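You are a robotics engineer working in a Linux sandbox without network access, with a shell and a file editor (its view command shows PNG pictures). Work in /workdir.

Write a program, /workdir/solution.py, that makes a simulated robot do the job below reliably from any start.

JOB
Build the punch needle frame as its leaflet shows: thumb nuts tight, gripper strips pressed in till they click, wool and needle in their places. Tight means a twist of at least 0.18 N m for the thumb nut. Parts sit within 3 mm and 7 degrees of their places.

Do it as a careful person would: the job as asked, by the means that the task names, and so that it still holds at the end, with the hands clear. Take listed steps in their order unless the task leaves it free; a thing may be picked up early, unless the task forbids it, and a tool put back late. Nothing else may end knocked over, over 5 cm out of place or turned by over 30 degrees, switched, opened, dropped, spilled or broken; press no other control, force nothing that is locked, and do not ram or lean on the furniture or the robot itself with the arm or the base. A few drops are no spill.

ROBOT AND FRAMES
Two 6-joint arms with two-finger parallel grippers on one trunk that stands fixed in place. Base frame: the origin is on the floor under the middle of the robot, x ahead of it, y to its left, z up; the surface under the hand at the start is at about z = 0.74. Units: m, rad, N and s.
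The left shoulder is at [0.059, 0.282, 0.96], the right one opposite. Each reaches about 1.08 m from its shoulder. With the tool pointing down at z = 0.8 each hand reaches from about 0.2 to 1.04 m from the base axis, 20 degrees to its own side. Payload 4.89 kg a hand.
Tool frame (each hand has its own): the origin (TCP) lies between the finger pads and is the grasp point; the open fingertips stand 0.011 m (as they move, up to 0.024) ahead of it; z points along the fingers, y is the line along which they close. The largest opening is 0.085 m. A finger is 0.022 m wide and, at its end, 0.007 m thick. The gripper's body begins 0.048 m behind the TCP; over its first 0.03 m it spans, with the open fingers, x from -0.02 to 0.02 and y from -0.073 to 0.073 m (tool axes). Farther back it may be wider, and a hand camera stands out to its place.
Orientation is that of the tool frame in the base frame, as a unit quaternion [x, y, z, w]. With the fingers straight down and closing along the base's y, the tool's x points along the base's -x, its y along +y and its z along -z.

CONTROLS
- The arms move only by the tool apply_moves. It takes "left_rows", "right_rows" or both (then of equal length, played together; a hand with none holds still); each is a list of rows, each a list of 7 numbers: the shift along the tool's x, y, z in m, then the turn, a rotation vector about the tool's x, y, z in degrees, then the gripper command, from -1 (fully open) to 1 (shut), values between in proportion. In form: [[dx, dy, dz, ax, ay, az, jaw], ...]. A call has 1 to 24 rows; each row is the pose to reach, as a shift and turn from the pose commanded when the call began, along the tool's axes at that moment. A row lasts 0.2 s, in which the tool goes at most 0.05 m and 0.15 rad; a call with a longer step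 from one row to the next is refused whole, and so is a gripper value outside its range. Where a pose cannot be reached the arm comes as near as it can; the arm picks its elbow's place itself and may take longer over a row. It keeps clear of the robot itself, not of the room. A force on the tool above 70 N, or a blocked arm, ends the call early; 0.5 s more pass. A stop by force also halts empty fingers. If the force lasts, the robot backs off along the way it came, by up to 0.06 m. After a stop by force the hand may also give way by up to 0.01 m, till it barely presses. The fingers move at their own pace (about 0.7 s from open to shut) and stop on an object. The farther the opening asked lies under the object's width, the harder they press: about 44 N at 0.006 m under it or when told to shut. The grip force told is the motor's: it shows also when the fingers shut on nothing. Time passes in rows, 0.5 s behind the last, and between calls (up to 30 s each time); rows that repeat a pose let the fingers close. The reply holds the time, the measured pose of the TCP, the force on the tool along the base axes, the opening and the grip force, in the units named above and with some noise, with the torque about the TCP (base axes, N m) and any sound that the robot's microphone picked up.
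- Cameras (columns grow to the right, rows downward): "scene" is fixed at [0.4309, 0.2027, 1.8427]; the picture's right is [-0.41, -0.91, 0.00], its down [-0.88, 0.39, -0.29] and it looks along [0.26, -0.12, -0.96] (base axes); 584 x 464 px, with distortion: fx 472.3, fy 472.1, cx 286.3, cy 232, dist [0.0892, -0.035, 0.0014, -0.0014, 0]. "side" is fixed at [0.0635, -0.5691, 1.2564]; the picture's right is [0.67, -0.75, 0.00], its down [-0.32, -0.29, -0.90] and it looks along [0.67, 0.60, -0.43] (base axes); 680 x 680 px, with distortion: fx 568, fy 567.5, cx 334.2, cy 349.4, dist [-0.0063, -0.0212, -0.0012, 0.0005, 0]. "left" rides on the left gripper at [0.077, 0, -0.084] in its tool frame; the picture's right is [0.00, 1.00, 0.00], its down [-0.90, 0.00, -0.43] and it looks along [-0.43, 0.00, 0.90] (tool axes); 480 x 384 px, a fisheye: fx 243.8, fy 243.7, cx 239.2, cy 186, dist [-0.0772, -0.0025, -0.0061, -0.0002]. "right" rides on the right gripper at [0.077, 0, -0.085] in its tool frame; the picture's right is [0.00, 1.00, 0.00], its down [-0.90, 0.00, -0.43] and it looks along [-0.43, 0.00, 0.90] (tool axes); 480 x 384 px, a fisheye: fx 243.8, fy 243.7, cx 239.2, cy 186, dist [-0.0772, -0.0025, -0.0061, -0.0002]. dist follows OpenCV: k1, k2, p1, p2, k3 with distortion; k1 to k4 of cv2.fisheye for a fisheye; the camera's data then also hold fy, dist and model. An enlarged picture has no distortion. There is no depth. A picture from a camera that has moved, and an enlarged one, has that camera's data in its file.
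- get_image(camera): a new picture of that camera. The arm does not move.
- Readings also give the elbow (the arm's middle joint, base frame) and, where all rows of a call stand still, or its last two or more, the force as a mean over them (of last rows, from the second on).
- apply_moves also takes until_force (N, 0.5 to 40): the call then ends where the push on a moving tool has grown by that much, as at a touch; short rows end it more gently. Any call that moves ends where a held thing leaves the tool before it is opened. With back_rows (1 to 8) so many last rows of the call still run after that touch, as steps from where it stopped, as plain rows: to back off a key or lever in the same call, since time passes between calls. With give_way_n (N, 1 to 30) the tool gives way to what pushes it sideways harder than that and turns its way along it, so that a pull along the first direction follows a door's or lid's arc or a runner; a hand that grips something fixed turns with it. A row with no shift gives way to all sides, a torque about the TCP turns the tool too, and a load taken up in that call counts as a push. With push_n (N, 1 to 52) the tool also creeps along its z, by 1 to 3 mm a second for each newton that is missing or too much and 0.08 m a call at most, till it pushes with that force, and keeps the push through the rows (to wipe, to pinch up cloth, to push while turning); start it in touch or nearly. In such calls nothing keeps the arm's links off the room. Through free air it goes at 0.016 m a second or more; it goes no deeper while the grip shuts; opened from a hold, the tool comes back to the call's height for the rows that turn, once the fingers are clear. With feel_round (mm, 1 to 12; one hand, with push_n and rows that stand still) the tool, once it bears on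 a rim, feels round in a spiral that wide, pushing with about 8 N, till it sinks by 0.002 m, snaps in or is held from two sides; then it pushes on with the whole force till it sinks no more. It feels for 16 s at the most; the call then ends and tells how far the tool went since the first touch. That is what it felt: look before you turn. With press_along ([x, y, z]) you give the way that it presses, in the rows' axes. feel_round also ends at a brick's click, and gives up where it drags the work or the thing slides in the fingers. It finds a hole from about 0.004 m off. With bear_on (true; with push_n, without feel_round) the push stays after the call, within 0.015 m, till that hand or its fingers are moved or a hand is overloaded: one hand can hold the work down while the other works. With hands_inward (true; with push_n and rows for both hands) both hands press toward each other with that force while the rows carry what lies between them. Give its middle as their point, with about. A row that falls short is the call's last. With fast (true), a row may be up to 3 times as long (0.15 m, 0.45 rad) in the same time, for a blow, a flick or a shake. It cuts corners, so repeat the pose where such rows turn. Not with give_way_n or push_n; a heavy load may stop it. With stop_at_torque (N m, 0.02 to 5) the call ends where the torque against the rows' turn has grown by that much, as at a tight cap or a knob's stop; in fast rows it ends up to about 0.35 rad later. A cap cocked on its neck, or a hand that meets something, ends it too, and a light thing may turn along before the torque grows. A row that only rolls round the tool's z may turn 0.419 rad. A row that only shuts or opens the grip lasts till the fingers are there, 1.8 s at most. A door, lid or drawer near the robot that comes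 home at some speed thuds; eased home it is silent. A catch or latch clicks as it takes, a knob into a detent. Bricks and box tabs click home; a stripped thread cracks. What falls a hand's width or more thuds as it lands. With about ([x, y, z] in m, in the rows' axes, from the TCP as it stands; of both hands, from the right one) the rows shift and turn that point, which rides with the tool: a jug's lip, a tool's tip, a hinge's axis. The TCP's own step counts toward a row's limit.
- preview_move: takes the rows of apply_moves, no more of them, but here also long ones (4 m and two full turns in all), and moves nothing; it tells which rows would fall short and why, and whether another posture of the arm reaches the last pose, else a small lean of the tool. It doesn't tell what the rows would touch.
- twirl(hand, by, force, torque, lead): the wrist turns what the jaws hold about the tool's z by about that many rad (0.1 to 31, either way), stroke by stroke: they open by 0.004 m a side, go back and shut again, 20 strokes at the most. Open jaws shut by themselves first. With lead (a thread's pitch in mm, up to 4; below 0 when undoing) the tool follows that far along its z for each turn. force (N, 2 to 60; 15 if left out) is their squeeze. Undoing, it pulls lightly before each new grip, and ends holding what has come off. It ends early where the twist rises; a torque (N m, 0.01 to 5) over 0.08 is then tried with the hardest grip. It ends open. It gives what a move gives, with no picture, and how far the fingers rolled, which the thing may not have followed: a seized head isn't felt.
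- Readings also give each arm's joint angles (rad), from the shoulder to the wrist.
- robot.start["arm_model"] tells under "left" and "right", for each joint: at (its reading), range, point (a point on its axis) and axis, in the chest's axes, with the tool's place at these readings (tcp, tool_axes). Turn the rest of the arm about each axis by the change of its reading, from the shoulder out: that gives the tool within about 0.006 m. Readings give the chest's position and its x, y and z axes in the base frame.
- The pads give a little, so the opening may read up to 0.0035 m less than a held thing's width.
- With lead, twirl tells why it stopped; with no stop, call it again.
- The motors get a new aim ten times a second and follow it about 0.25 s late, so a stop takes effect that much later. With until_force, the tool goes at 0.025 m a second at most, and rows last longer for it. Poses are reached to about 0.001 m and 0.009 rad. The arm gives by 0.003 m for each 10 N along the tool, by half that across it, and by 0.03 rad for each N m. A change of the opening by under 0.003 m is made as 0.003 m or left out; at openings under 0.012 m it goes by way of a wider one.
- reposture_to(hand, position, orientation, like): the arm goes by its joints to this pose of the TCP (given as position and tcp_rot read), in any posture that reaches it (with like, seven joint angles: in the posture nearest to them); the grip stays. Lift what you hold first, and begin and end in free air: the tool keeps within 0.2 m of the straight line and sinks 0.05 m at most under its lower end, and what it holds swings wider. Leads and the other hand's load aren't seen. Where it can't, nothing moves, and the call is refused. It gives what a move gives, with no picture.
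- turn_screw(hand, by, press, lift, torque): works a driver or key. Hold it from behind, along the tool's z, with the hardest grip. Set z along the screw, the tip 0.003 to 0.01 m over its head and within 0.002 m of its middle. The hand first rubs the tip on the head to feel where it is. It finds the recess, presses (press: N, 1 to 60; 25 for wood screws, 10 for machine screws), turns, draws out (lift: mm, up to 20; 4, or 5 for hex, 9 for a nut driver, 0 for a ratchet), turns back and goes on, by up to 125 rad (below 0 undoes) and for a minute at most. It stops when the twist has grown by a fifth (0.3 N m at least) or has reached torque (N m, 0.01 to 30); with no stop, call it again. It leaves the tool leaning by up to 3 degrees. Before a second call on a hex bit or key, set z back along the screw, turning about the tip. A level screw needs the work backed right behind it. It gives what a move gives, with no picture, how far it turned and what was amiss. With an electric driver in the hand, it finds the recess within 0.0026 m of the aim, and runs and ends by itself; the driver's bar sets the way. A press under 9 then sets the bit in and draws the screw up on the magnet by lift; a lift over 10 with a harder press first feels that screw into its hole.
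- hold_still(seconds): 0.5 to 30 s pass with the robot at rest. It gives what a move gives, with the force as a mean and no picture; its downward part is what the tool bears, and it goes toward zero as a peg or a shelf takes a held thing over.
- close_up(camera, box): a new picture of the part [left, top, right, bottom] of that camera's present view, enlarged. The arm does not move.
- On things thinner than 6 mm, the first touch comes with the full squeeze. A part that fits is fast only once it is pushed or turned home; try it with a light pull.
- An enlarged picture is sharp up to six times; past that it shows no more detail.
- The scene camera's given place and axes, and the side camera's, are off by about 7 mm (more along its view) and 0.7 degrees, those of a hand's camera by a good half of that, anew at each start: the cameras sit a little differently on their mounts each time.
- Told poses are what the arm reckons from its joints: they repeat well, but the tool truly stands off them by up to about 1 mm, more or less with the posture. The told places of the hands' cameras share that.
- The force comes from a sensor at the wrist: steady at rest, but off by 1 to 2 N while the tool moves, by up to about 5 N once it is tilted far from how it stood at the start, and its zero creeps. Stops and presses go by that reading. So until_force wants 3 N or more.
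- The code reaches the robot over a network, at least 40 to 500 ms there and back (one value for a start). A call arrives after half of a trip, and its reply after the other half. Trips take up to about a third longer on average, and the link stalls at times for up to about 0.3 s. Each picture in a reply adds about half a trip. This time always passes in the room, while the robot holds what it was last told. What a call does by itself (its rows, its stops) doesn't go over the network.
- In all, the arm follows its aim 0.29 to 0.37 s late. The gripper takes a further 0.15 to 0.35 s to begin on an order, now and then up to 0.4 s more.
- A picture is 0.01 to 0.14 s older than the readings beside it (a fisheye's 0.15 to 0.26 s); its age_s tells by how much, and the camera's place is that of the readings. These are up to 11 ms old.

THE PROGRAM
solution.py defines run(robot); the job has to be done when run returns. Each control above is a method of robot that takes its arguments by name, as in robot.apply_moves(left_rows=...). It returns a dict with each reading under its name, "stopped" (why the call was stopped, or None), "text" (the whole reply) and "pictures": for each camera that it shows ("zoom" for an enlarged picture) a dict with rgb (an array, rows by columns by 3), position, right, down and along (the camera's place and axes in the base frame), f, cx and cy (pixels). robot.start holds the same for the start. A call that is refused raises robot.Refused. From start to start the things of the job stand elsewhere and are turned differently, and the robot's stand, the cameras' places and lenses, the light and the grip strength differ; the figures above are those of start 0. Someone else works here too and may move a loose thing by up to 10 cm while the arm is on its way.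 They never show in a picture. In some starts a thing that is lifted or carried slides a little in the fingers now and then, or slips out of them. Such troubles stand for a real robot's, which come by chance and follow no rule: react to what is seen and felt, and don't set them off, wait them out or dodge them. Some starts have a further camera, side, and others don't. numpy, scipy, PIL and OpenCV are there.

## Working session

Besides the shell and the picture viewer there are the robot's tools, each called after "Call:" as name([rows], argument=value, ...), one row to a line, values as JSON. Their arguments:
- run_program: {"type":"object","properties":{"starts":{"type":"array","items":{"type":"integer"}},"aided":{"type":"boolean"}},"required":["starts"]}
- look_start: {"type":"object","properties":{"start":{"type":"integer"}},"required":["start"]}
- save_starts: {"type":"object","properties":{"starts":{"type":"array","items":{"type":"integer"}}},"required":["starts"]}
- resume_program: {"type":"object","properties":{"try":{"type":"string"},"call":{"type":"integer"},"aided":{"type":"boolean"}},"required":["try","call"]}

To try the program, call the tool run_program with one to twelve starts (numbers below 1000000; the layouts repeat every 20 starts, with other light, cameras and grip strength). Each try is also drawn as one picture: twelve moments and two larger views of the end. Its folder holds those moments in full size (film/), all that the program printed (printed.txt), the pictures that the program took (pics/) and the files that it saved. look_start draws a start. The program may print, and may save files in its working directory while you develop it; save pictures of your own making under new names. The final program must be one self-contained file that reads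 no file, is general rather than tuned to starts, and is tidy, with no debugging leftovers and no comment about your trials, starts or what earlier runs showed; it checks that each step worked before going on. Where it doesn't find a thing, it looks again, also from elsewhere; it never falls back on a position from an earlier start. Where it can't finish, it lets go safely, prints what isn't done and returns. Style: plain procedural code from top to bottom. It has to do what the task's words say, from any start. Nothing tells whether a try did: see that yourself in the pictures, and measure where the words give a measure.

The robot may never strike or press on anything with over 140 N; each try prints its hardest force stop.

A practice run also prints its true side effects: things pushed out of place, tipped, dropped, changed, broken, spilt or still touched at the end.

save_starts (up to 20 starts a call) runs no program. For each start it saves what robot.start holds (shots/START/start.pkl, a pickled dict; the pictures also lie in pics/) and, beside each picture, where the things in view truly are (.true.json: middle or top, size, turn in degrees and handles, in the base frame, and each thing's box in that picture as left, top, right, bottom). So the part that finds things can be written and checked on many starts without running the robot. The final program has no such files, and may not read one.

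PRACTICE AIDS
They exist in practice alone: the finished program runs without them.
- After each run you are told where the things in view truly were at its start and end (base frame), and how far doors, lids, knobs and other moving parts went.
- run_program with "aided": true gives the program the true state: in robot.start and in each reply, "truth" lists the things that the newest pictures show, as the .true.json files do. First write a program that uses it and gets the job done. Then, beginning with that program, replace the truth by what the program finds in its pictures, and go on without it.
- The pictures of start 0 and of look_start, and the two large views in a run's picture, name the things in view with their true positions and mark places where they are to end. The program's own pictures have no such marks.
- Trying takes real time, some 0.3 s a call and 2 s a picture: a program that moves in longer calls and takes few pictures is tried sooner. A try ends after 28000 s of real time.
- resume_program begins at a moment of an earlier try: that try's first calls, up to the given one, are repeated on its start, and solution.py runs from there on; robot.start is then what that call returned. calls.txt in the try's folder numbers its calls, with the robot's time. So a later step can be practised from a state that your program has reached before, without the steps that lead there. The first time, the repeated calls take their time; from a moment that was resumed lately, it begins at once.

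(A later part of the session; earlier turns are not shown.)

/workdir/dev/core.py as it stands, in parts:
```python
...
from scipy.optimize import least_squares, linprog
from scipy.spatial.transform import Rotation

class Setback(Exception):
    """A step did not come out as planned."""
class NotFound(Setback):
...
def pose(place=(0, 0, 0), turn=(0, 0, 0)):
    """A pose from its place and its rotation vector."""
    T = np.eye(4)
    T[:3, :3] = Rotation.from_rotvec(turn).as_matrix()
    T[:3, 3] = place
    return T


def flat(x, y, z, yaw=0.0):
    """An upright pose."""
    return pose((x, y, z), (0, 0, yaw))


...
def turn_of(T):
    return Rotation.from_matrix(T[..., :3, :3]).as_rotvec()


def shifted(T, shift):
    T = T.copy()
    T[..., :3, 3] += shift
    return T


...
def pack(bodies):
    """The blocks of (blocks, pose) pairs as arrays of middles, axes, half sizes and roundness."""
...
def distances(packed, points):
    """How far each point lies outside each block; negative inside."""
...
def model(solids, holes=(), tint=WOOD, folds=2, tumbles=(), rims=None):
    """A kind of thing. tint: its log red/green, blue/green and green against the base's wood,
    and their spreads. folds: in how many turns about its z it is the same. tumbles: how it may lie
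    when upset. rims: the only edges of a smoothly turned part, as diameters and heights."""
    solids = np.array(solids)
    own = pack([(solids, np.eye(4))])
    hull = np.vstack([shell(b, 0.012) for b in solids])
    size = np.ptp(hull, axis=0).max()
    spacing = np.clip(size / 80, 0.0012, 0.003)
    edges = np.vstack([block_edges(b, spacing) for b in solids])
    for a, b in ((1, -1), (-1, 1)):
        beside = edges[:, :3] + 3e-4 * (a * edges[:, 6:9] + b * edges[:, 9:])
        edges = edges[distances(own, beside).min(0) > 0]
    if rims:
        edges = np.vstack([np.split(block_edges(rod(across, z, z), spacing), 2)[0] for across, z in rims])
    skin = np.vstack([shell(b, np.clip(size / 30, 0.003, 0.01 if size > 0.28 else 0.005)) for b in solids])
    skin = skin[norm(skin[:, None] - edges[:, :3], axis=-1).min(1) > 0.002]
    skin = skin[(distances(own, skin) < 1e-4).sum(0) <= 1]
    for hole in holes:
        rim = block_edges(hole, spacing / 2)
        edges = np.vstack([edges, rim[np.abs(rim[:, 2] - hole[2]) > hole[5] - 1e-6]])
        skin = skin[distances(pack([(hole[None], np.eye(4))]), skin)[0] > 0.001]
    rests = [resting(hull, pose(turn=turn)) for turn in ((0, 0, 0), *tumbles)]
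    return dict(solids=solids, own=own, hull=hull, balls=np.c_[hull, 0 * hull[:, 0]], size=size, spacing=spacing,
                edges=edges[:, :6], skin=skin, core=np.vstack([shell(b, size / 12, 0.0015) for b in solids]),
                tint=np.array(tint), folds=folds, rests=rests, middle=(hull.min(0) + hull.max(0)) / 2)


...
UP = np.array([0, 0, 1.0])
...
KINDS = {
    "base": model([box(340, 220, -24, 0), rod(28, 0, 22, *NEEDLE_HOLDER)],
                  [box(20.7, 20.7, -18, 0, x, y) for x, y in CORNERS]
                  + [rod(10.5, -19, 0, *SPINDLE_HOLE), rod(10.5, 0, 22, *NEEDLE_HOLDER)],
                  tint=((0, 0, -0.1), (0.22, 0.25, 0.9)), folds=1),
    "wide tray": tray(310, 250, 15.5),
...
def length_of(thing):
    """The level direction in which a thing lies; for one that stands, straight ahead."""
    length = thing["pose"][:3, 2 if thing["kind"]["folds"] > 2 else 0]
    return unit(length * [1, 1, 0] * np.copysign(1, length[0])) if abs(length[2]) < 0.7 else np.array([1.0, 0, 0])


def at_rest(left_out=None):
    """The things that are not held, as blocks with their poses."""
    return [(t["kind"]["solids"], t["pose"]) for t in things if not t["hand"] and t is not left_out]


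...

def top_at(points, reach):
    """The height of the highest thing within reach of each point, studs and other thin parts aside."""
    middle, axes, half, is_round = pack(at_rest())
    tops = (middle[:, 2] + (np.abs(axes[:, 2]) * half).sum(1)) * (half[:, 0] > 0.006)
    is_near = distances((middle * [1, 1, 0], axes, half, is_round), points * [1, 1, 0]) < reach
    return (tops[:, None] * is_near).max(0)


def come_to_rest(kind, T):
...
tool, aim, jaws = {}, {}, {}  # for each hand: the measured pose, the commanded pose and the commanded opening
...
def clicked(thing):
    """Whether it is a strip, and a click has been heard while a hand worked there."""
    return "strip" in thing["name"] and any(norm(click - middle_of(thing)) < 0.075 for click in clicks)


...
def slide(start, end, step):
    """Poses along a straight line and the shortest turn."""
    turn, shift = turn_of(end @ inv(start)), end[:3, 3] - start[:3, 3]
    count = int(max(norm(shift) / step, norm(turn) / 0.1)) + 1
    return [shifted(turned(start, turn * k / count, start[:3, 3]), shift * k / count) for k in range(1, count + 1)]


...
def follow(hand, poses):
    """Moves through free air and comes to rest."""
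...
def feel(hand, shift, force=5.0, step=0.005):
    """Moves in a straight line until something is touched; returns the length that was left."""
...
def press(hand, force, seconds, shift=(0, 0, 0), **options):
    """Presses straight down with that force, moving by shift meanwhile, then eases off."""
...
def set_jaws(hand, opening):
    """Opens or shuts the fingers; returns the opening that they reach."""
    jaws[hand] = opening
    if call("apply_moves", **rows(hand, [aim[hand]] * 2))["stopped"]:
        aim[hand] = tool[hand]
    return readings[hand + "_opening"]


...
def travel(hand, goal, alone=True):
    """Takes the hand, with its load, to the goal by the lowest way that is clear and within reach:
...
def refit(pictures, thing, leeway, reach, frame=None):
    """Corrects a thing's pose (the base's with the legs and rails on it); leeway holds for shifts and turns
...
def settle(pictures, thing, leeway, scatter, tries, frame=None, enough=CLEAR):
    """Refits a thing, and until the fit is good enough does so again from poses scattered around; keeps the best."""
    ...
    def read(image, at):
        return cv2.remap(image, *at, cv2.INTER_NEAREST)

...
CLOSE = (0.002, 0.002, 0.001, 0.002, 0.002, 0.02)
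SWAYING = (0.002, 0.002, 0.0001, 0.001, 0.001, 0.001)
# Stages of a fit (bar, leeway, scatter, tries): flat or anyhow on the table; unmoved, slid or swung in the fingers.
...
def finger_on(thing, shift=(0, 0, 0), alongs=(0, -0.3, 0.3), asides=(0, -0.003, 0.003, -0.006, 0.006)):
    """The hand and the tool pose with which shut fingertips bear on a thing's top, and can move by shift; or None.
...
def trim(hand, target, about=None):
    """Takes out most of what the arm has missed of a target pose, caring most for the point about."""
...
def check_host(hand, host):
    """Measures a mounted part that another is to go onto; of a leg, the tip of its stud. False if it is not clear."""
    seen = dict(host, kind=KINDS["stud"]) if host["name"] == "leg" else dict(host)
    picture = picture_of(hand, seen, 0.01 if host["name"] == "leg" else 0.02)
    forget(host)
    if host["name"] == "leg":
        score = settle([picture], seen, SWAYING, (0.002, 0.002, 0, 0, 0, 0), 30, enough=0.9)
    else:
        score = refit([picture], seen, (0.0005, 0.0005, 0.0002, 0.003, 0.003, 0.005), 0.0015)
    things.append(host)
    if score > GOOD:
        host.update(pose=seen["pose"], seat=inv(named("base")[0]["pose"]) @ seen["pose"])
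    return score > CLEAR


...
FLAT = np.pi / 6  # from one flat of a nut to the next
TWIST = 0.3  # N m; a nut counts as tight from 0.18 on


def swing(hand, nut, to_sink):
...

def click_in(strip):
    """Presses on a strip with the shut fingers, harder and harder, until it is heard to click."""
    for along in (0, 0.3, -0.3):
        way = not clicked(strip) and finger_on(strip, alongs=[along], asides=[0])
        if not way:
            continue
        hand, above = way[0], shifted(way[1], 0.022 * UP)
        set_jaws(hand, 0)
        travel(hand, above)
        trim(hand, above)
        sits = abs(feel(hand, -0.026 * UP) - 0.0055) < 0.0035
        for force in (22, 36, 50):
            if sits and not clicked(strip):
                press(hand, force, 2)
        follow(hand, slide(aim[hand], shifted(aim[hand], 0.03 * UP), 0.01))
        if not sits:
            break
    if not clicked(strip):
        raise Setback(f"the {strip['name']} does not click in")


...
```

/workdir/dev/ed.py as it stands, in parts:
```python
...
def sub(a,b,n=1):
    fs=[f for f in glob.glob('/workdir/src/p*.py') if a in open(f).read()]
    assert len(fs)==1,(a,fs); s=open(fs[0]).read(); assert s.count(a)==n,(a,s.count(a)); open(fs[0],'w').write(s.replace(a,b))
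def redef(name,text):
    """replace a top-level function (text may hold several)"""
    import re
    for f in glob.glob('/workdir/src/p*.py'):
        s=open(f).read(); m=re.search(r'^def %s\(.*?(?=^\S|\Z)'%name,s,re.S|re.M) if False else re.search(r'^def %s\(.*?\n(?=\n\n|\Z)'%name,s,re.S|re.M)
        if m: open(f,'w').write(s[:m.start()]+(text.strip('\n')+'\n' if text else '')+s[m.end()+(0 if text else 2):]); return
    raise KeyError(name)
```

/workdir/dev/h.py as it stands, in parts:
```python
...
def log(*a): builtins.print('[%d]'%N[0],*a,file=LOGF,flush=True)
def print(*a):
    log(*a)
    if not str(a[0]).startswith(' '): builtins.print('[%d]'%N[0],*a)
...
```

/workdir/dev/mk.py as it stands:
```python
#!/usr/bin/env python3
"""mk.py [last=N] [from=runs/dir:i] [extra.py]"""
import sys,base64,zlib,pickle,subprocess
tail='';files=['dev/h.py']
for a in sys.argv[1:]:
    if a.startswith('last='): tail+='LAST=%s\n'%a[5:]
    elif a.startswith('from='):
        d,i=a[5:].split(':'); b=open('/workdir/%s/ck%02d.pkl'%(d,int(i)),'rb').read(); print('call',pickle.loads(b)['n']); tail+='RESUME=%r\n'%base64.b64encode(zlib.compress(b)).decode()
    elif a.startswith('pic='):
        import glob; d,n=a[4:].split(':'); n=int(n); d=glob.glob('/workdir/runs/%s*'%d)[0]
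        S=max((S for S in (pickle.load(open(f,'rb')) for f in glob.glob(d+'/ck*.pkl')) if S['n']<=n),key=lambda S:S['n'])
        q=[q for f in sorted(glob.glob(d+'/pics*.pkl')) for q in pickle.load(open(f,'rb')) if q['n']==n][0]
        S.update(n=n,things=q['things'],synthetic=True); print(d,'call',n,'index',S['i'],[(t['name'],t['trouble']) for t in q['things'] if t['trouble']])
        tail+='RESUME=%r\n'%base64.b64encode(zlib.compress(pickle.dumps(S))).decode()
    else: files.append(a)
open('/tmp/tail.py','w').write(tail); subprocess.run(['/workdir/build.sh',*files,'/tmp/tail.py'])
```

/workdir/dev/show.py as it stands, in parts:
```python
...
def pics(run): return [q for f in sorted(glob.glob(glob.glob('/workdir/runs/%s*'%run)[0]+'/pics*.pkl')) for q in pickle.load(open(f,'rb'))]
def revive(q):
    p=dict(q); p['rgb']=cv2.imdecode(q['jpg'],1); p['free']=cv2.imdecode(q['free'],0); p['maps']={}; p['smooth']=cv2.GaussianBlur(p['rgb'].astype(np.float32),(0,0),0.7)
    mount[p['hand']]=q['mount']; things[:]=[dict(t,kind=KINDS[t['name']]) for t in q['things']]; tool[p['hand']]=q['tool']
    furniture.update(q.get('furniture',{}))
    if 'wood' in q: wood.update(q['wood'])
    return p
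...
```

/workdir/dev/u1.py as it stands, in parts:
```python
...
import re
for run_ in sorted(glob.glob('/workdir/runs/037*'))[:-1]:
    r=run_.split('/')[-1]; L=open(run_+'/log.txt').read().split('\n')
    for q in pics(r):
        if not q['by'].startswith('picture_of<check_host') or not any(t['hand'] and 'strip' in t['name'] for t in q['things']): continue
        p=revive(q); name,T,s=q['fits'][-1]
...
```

```bash
cd /workdir/dev; cat > u2.py <<'EOF'
from show import *
import re,time
for run_ in sorted(glob.glob('/workdir/runs/037*'))[:-1]:
    r=run_.split('/')[-1]; L=open(run_+'/log.txt').read().split('\n')
    for q in pics(r):
        if not q['by'].startswith('picture_of<check_host') or not any(t['hand'] and ('strip' in t['name'] or t['name']=='wool') for t in q['things']): continue
        p=revive(q); name,T,s=q['fits'][-1]
        low=next((l.split('lower')[1] for l in L if l.startswith('[') and int(l[1:l.index(']')])>q['n'] and '  lower ' in l),'?')
        out=[]
        for lee,sc,n,fr in (((0.002,0.001,0.0004,0.003,0.003,0.005),(0.002,0.001,0,0,0,0),16,T@pose(KINDS[name]['middle'])),(SWAYING,(0.002,0.002,0,0,0,0),30,None),((0.002,0.002,0.0001,0.001,0.001,0.005),(0.002,0.002,0,0,0,0),30,None)):
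            seen=dict(name=name,kind=KINDS[name],pose=T,hand=None,seat=None)
            s2=settle([p],seen,lee,sc,n,frame=fr,enough=0.9)
            d=(inv(T)@seen['pose'])[:2,3]*1e3*np.sign(T[:2,0].sum())
            out.append('%.2f %4.1f %4.1f %3.0f'%(s2,*d,1e3*turn_of(inv(T)@seen['pose'])[2]))
        print(r[-3:],'%4d'%q['n'],'%-10s'%name,'%.2f'%s,' | '.join(out),low,flush=True)
EOF
time python3 u2.py
```

```text
153  733 long rail  0.43 0.91  2.3  0.2  -1 | 0.90  2.6  0.1  -0 | 0.90  1.7  0.3  -1  long strip 2.3 -> 1.9
153  846 long rail  0.31 0.88  2.2  0.9  -0 | 0.87  1.6  1.2  -0 | 0.87  1.6  1.2  -0  long strip 1.7 -> 1.7
153  918 long rail  0.93 0.97  0.3  0.1   0 | 0.97  0.3  0.1   0 | 0.97  0.3  0.1   0  long strip 7.9 -> 1.5
153  982 short rail 0.80 0.90  0.8  0.0   1 | 0.90  0.8  0.0   0 | 0.91  1.2  0.1   1  short strip 3.9 -> 1.4
153 1023 short rail 0.74 0.88  0.4 -0.6  -3 | 0.84  0.3 -0.3  -0 | 0.86  0.2 -0.4  -2  short strip -0.1 -> -0.1
153 1049 spindle    0.76 0.79  0.1  0.2   0 | 0.79  0.1  0.2  -0 | 0.79  0.1  0.2  -0  wool 0.2 -> 0.2
153 1111 long rail  0.38 0.90  2.0  0.2  -1 | 0.90  2.5  0.2  -0 | 0.90  2.0  0.3  -2  long strip 2.2 -> 2.2
153 1229 long rail  0.31 0.84  2.1  1.2  -0 | 0.82  1.6  0.0  -0 | 0.82  1.6  0.1  -1  long strip 1.3 -> 1.3
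153 1297 long rail  0.34 0.89  1.6  0.2  -0 | 0.89  2.1  0.2  -0 | 0.89  1.6  0.2  -1  long strip 2.7 -> 1.2
158  693 long rail  0.87 0.90 -0.3 -0.7   1 | 0.91 -0.6 -0.7   0 | 0.91 -0.1 -0.8   1  long strip 2.8 -> 0.2
158  732 long rail  0.95 0.95  0.1  0.2   0 | 0.94  0.1  0.4   0 | 0.94  0.1  0.3   0  long strip 0.2 -> 0.6
158  782 short rail 0.93 0.94  0.7  0.1   1 | 0.93  0.7  0.0   0 | 0.94  0.7  0.1   1  short strip 2.5 -> 2.5
158  818 short rail 0.87 0.88 -0.3 -0.1  -0 | 0.89 -0.3 -0.1  -0 | 0.89 -0.4 -0.1  -0  short strip 4.0 -> 0.4
158  858 spindle    0.76 0.77  0.0  0.1  -0 | 0.76 -0.0  0.0   0 | 0.76 -0.0  0.0   0  wool 0.3 -> 0.3
159  711 long rail  0.65 0.84  0.2  0.5   0 | 0.84  0.3  0.6  -0 | 0.84  0.1  0.5  -0  long strip 0.6 -> 0.6
159  745 long rail  0.54 0.96  1.5  0.3  -0 | 0.96  1.5  0.3  -0 | 0.96  1.5  0.4  -0  long strip 1.4 -> 1.8
159  816 long rail  0.29 0.95  1.3  0.3  -0 | 0.95  1.3  0.3  -0 | 0.95  1.3  0.3  -1  long strip 1.1 -> 1.5
159  887 long rail  0.36 0.84  2.0 -0.0   0 | 0.84  2.0  0.2  -0 | 0.84  2.0  0.0  -0  long strip 2.2 -> 0.8
159  938 short rail 0.47 0.86 -1.3 -0.3  -1 | 0.86 -1.2 -0.1  -0 | 0.86 -1.3 -0.1  -0  short strip -0.6 -> -0.7
159  976 short rail 0.51 0.82 -0.6  0.4  -4 | 0.83 -0.1  0.6  -0 | 0.82 -0.1  0.4  -2  short strip 3.0 -> -1.0
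159 1017 spindle    0.75 0.75 -0.0  0.0  -0 | 0.75  0.3  0.4   0 | 0.75  0.3  0.4   0  wool 0.9 -> 0.9
160  672 long rail  0.85 0.85  0.2 -0.0  -0 | 0.85  0.1  0.1  -0 | 0.85  0.1 -0.1  -0  long strip 2.3 -> 0.6
160  722 long rail  0.96 0.96 -0.5  0.0   1 | 0.96 -0.5  0.0   0 | 0.96 -0.5  0.0   1  long strip 2.3 -> 0.6
160  765 short rail 0.66 0.79 -2.4 -0.1  -1 | 0.79 -2.4  0.0  -0 | 0.79 -2.4 -0.1  -1  short strip 4.3 -> 1.7
160  803 short rail 0.65 0.93 -0.9 -0.0  -1 | 0.91 -0.8  0.0  -0 | 0.93 -0.9 -0.0  -1  short strip 2.7 -> -0.7
160  844 spindle    0.77 0.80 -0.0 -0.2   0 | 0.80 -0.0 -0.2   0 | 0.80 -0.0 -0.2   0  wool -0.7 -> -0.7
161  718 long rail  0.60 0.88  2.3  1.3  -0 | 0.87  1.4  1.4  -0 | 0.88  1.8  1.4  -2  long strip 4.5 -> 0.7
161  757 long rail  0.69 0.92  1.6 -0.0  -0 | 0.94  1.6 -0.7  -0 | 0.94  1.6 -0.7  -0  long strip -0.8 -> -0.8
161  785 short rail 0.90 0.90 -0.2  0.1   1 | 0.90 -0.2 -0.0   0 | 0.90 -0.1  0.0   1  short strip 0.1 -> 0.1
161  822 short rail 0.76 0.90  0.6 -0.1  -1 | 0.90  0.6 -0.1  -0 | 0.90  0.6 -0.1  -1  short strip 4.8 -> 0.9
161  860 spindle    0.77 0.79  0.1  0.1   0 | 0.79  0.1  0.1  -0 | 0.79  0.1  0.1  -0  wool 0.1 -> 0.1
162  650 long rail  0.37 0.89  1.6  0.0   1 | 0.89  1.4  0.0   0 | 0.89  1.4 -0.0   0  long strip 6.2 -> 1.5
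162  692 long rail  0.40 0.98  1.5  0.2   0 | 0.98  1.5  0.2  -0 | 0.98  1.5  0.2  -0  long strip 3.2 -> 0.5
162  768 short rail 0.44 0.90  1.5 -0.0   0 | 0.90  1.5 -0.1   0 | 0.90  1.5 -0.0   0  short strip 4.4 -> 0.2
162  805 short rail 0.56 0.90  0.6 -1.3  -0 | 0.90  0.6 -1.1   0 | 0.90  0.6 -1.1   0  short strip 3.3 -> -1.7
162  835 spindle    0.78 0.74 -0.1  0.0  -0 | 0.80  0.0  2.0  -0 | 0.80  0.0  2.0  -0  wool 1.1 -> 1.1
163  641 long rail  0.36 0.82  1.3 -0.0   0 | 0.82  1.3 -0.0   0 | 0.82  1.3 -0.1   0  long strip 1.6 -> 1.6
163  710 long rail  0.36 0.88  1.7  0.9  -0 | 0.89  1.8  1.0  -0 | 0.89  1.6  1.1  -1  long strip 6.4 -> -0.5
163  751 long rail  0.90 0.91 -0.1  0.1  -0 | 0.91 -0.1  0.1  -0 | 0.91 -0.0  0.1  -0  long strip 0.4 -> 0.4
163  788 short rail 0.71 0.90  0.2 -0.2  -3 | 0.77  0.0 -0.1  -0 | 0.89  0.0 -0.3  -4  short strip -0.1 -> -0.1
163  829 short rail 0.88 0.93  0.3 -0.2  -0 | 0.93  0.3 -0.2  -0 | 0.93  0.3 -0.2  -1  short strip 2.9 -> -0.9
163  867 spindle    0.76 0.78 -0.4  0.5  -0 | 0.77 -0.1  0.1   0 | 0.77 -0.1  0.1   0  wool 0.6 -> 0.6
164  635 long rail  0.79 0.90  0.2  0.9  -0 | 0.83  0.3  0.3  -0 | 0.83  0.3  0.3  -0  long strip 4.0 -> 1.8
164  675 long rail  0.71 0.95 -1.4 -0.1   1 | 0.95 -1.4 -0.1   0 | 0.95 -1.4 -0.1   1  long strip 4.9 -> 2.2
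164  729 short rail 0.93 0.91  0.7 -0.2   0 | 0.91  0.7 -0.2   0 | 0.91  0.7 -0.2   0  short strip 2.3 -> 2.3
164  807 short rail 0.29 0.91  1.4 -0.1  -3 | 0.90  1.8  0.0  -0 | 0.92  1.7 -0.1  -4  short strip 4.2 -> 3.1
164  819 short rail 0.31 0.89  1.1  1.4  -6 | 0.79  1.4  1.5  -0 | 0.88  1.5  1.4  -7  short strip 3.0 -> 1.5
164  894 spindle    0.78 0.76  0.0 -0.1   0 | 0.79  0.0  1.6   0 | 0.79  0.0  1.6   0  wool 0.7 -> 0.7
164  954 short rail 0.31 0.91  1.7 -0.0  -1 | 0.90  1.7  0.0  -0 | 0.91  1.7 -0.0  -1  short strip 3.6 -> -1.4
173  665 long rail  0.37 0.64  1.4 -0.1   0 | 0.65  1.4 -0.2   0 | 0.64  1.4 -0.3   1  long strip 2.2 -> 2.2
173  737 long rail  0.45 0.65  0.8 -0.2   0 | 0.67  1.4 -0.2   0 | 0.66  1.4 -0.3   1  long strip 2.1 -> 2.1
173  807 long rail  0.41 0.64  0.9 -0.1   0 | 0.66  1.9 -0.1   0 | 0.65  1.9 -0.1   0  long strip 4.2 -> -0.9
173  849 long rail  0.97 0.95 -0.3  0.3  -0 | 0.95 -0.3  0.4  -0 | 0.95 -0.3  0.4  -0  long strip -0.3 -> -0.3
173  910 short rail 0.67 0.80  1.2 -0.2   0 | 0.80  1.0 -0.3   0 | 0.80  1.0 -0.3   0  short strip 6.2 -> 0.6
173  952 short rail 0.93 0.92  0.1  0.0  -1 | 0.92  0.1  0.1  -0 | 0.92  0.1  0.1  -1  short strip 2.9 -> -0.8
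173  992 spindle    0.78 0.78 -0.1  0.0  -0 | 0.79 -0.0  0.3   0 | 0.79 -0.0  0.3   0  wool -0.3 -> -0.3
174  715 long rail  0.92 0.94 -0.8 -0.1  -0 | 0.93 -0.8 -0.2  -0 | 0.94 -0.8 -0.2  -0  long strip 5.8 -> 1.4
174  757 long rail  0.56 0.97 -1.0  0.6   0 | 0.98 -0.9  1.3  -0 | 0.97 -0.9  1.3  -0  long strip 5.1 -> 0.1
174  809 short rail 0.89 0.92  0.1 -0.0   1 | 0.92  0.2 -0.0   0 | 0.92  0.0 -0.0   1  short strip 1.7 -> 1.8
174  877 short rail 0.87 0.90  0.2  0.0   0 | 0.88  0.3 -0.0   0 | 0.89  0.2  0.0   0  short strip 2.4 -> 2.2
174  914 short rail 0.39 0.91  0.9  0.1   1 | 0.91  0.9  0.1   0 | 0.91  0.8  0.2   2  short strip 5.3 -> 0.6
174  951 spindle    0.45 0.88 -1.0 -0.6  -0 | 0.88 -0.9 -0.5   0 | 0.88 -0.9 -0.5   0  wool 1.5 -> -0.3
178  675 long rail  0.88 0.89  0.2 -0.2   1 | 0.89  0.1 -0.1   0 | 0.89  0.2 -0.1   0  long strip 0.5 -> 0.5
178  713 long rail  0.95 0.94  0.1 -0.0   0 | 0.94  0.1 -0.0   0 | 0.94  0.1 -0.0   0  long strip 3.7 -> 2.2
178  765 short rail 0.74 0.92  2.0 -0.1   1 | 0.92  2.4 -0.2   0 | 0.91  1.7 -0.2   2  short strip 0.8 -> 0.8
178  799 short rail 0.86 0.93  0.4 -0.1  -2 | 0.93  0.2 -0.0  -0 | 0.93  0.2 -0.1  -2  short strip 5.0 -> 0.6
178  838 spindle    0.79 0.80 -0.1 -0.1   0 | 0.80  0.3  0.6  -0 | 0.80  0.3  0.6  -0  wool 0.0 -> 0.0
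real	1m26.129s
user	1m25.757s
sys	0m0.476s
```

```bash
cd /workdir; cp -r src src_a; cat dev/ed.py; cat build.sh; cat > /tmp/e1.py <<'EOF'
import sys; sys.path.insert(0,'/workdir/dev')
from ed import *
sub('''    if host["name"] == "leg":
        score = settle([picture], seen, SWAYING, (0.002, 0.002, 0, 0, 0, 0), 30, enough=0.9)
    else:
        score = refit([picture], seen, (0.0005, 0.0005, 0.0002, 0.003, 0.003, 0.005), 0.0015)
''','''    if host["name"] == "spindle":
        score = refit([picture], seen, (0.0005, 0.0005, 0.0002, 0.003, 0.003, 0.005), 0.0015)
    else:
        score = settle([picture], seen, SWAYING, (0.002, 0.002, 0, 0, 0, 0), 30, enough=0.9)
''')
sub('SWAYING = (0.002, 0.002, 0.0001, 0.001, 0.001, 0.001)','SWAYING = (0.002, 0.002, 0.0001, 0.001, 0.001, 0.005)')
redef('drag','''def touch_down(hand, on_top):
    """Brings the shut fingertips down toward that pose; returns how far above it they touch something."""
    set_jaws(hand, 0)
    travel(hand, shifted(on_top, 0.03 * UP))
    trim(hand, shifted(on_top, 0.03 * UP))
    return feel(hand, -0.04 * UP, 4) - 0.01


def lift_off(hand):
    follow(hand, slide(aim[hand], shifted(aim[hand], 0.03 * UP), 0.01))


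def drag(hand, on_top, shift, force):
    """Slides what lies under the shut fingertips at that pose."""
    touched = -0.009 < touch_down(hand, on_top) < 0.005
    if touched:
        press(hand, force, 4.6, shift)
    lift_off(hand)
    if not touched:
        raise Setback("the fingertips did not find what they were to slide")
''')
redef('click_in','''def press_on(strip, alongs, forces=()):
    """Touches a strip at one of those shares of its length off its middle, and presses with one force after
    the other until it is heard to click. Returns how much higher than expected it stood there."""
    way = finger_on(strip, alongs=alongs, asides=[0])
    if not way:
        raise Setback(f"the fingertips cannot get at the {strip['name']}")
    high = touch_down(*way) - PINS
    for force in forces:
        if abs(high) < 0.0035 and not clicked(strip):
            press(way[0], force, 2)
    lift_off(way[0])
    return high


def click_in(strip):
    """Presses a strip home. One that does not click may ride on an end of its groove: it is felt
    near both ends, and slid toward the lower one."""
    strip["pose"] = flat(*strip["pose"][:3, 3], turn_of(strip["pose"])[2])
    for slid_before in range(3):
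        if slid_before and not clicked(strip):
            slope = press_on(strip, [0.3]) - press_on(strip, [-0.3])
            shift = -0.004 * np.sign(slope) * length_of(strip)
            way = abs(slope) > 0.0015 and finger_on(strip, shift, asides=[0])
            if not way:
                break
            drag(*way, shift, 7)
        if not clicked(strip):
            press_on(strip, (0, 0.3, -0.3), (22, 36, 50))
    if not clicked(strip):
        raise Setback(f"the {strip['name']} does not click in")
''')
sub('''TWIST = 0.3  # N m; a nut counts as tight from 0.18 on
''','''TWIST = 0.3  # N m; a nut counts as tight from 0.18 on
PINS = 0.0015  # how far a strip's pins stand over its body
''')
redef('top_at','''def top_at(points, reach):
    """The height of the highest thing within reach of each point, studs and other thin parts aside."""
    middle, axes, half, is_round = pack(at_rest())
    tops = (middle[:, 2] + (np.abs(axes[:, 2]) * half).sum(1)) * (half[:, 0] > 0.006)
    from_above = middle * [1, 1, 0], axes, half, is_round
    return np.concatenate([(tops[:, None] * (distances(from_above, some) < reach)).max(0)
                           for some in np.array_split(points * [1, 1, 0], len(points) // 1000 + 1)])
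''')
sub('skin = skin[norm(skin[:, None] - edges[:, :3], axis=-1).min(1) > 0.002]','skin = skin[KDTree(edges[:, :3]).query(skin)[0] > 0.002]')
sub('from scipy.spatial.transform import Rotation','from scipy.spatial import KDTree\nfrom scipy.spatial.transform import Rotation')
EOF
python3 /tmp/e1.py && ./build.sh && cd dev && timeout 550 python3 t64.py 037_start179 | tail -20
```

```text
import glob
def sub(a,b,n=1):
    fs=[f for f in glob.glob('/workdir/src/p*.py') if a in open(f).read()]
    assert len(fs)==1,(a,fs); s=open(fs[0]).read(); assert s.count(a)==n,(a,s.count(a)); open(fs[0],'w').write(s.replace(a,b))
def redef(name,text):
    """replace a top-level function (text may hold several)"""
    import re
    for f in glob.glob('/workdir/src/p*.py'):
        s=open(f).read(); m=re.search(r'^def %s\(.*?(?=^\S|\Z)'%name,s,re.S|re.M) if False else re.search(r'^def %s\(.*?\n(?=\n\n|\Z)'%name,s,re.S|re.M)
        if m: open(f,'w').write(s[:m.start()]+(text.strip('\n')+'\n' if text else '')+s[m.end()+(0 if text else 2):]); return
    raise KeyError(name)
#!/bin/bash
# ./build.sh [extra dev file ...]
cd /workdir; cat src/p*.py > dev/core.py; cat dev/core.py "$@" > solution.py; python3 -m py_compile solution.py
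040_zoom.png right off 0.7 t 9 MB 162
  spot wide tray True t 10 MB 162
043_zoom.png right off 0.6 t 10 MB 162
  spot narrow tray True t 10 MB 162
047_zoom.png left off 0.9 t 10 MB 162
  spot wide tray True t 11 MB 164
  spot wool True t 13 MB 236
  spot nut True t 14 MB 236
  spot nut True t 15 MB 236
  spot nut True t 17 MB 236
  spot nut True t 18 MB 236
  spot long strip True t 20 MB 236
  spot long strip True t 23 MB 236
  spot short strip True t 27 MB 236
  spot short strip True t 32 MB 236
  spot long rail True t 34 MB 236
  spot long rail True t 37 MB 236
  spot short rail True t 39 MB 266
  spot short rail True t 40 MB 266
out of pictures
```

```bash
cd /workdir; python3 - <<'EOF'
import sys; sys.path.insert(0,'/workdir/dev')
from ed import *
sub('touched = -0.009 < touch_down(hand, on_top) < 0.005','touched = -0.009 < touch_down(hand, on_top) < 0.004')
EOF
cat > dev/x_off.py <<'EOF'
OFF=[0.0]; SEEN=[]
_goal_of=goal_of
def goal_of(name,ideal):
    T=_goal_of(name,ideal)
    return shifted(T,OFF[0]*T[:3,0]) if 'strip' in name else T
_lower=lower
def lower(hand,thing,goal,depth):
    if 'strip' in thing['name'] and thing['ideal'] is not None:
        key=tuple(np.round(thing['ideal'][:2,3],2))
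        if key not in SEEN:
            SEEN.append(key); OFF[0]=(0.0025,-0.002,0.003,-0.0025,0.002,-0.003)[N[0]%6]; log('   OFFSET',OFF[0])
    try: return _lower(hand,thing,goal,depth)
    finally: OFF[0]=0.0
_press_on=press_on
def press_on(strip,alongs,forces=()):
    h=_press_on(strip,alongs,forces); log('   press_on',alongs,forces,'%.1f'%(h*1e3),clicked(strip)); return h
import resource
_save=save_pics
def save_pics(): log('MB',resource.getrusage(0).ru_maxrss//1024); _save()
EOF
python3 dev/mk.py dev/x_off.py
```

```text
(no output)
```

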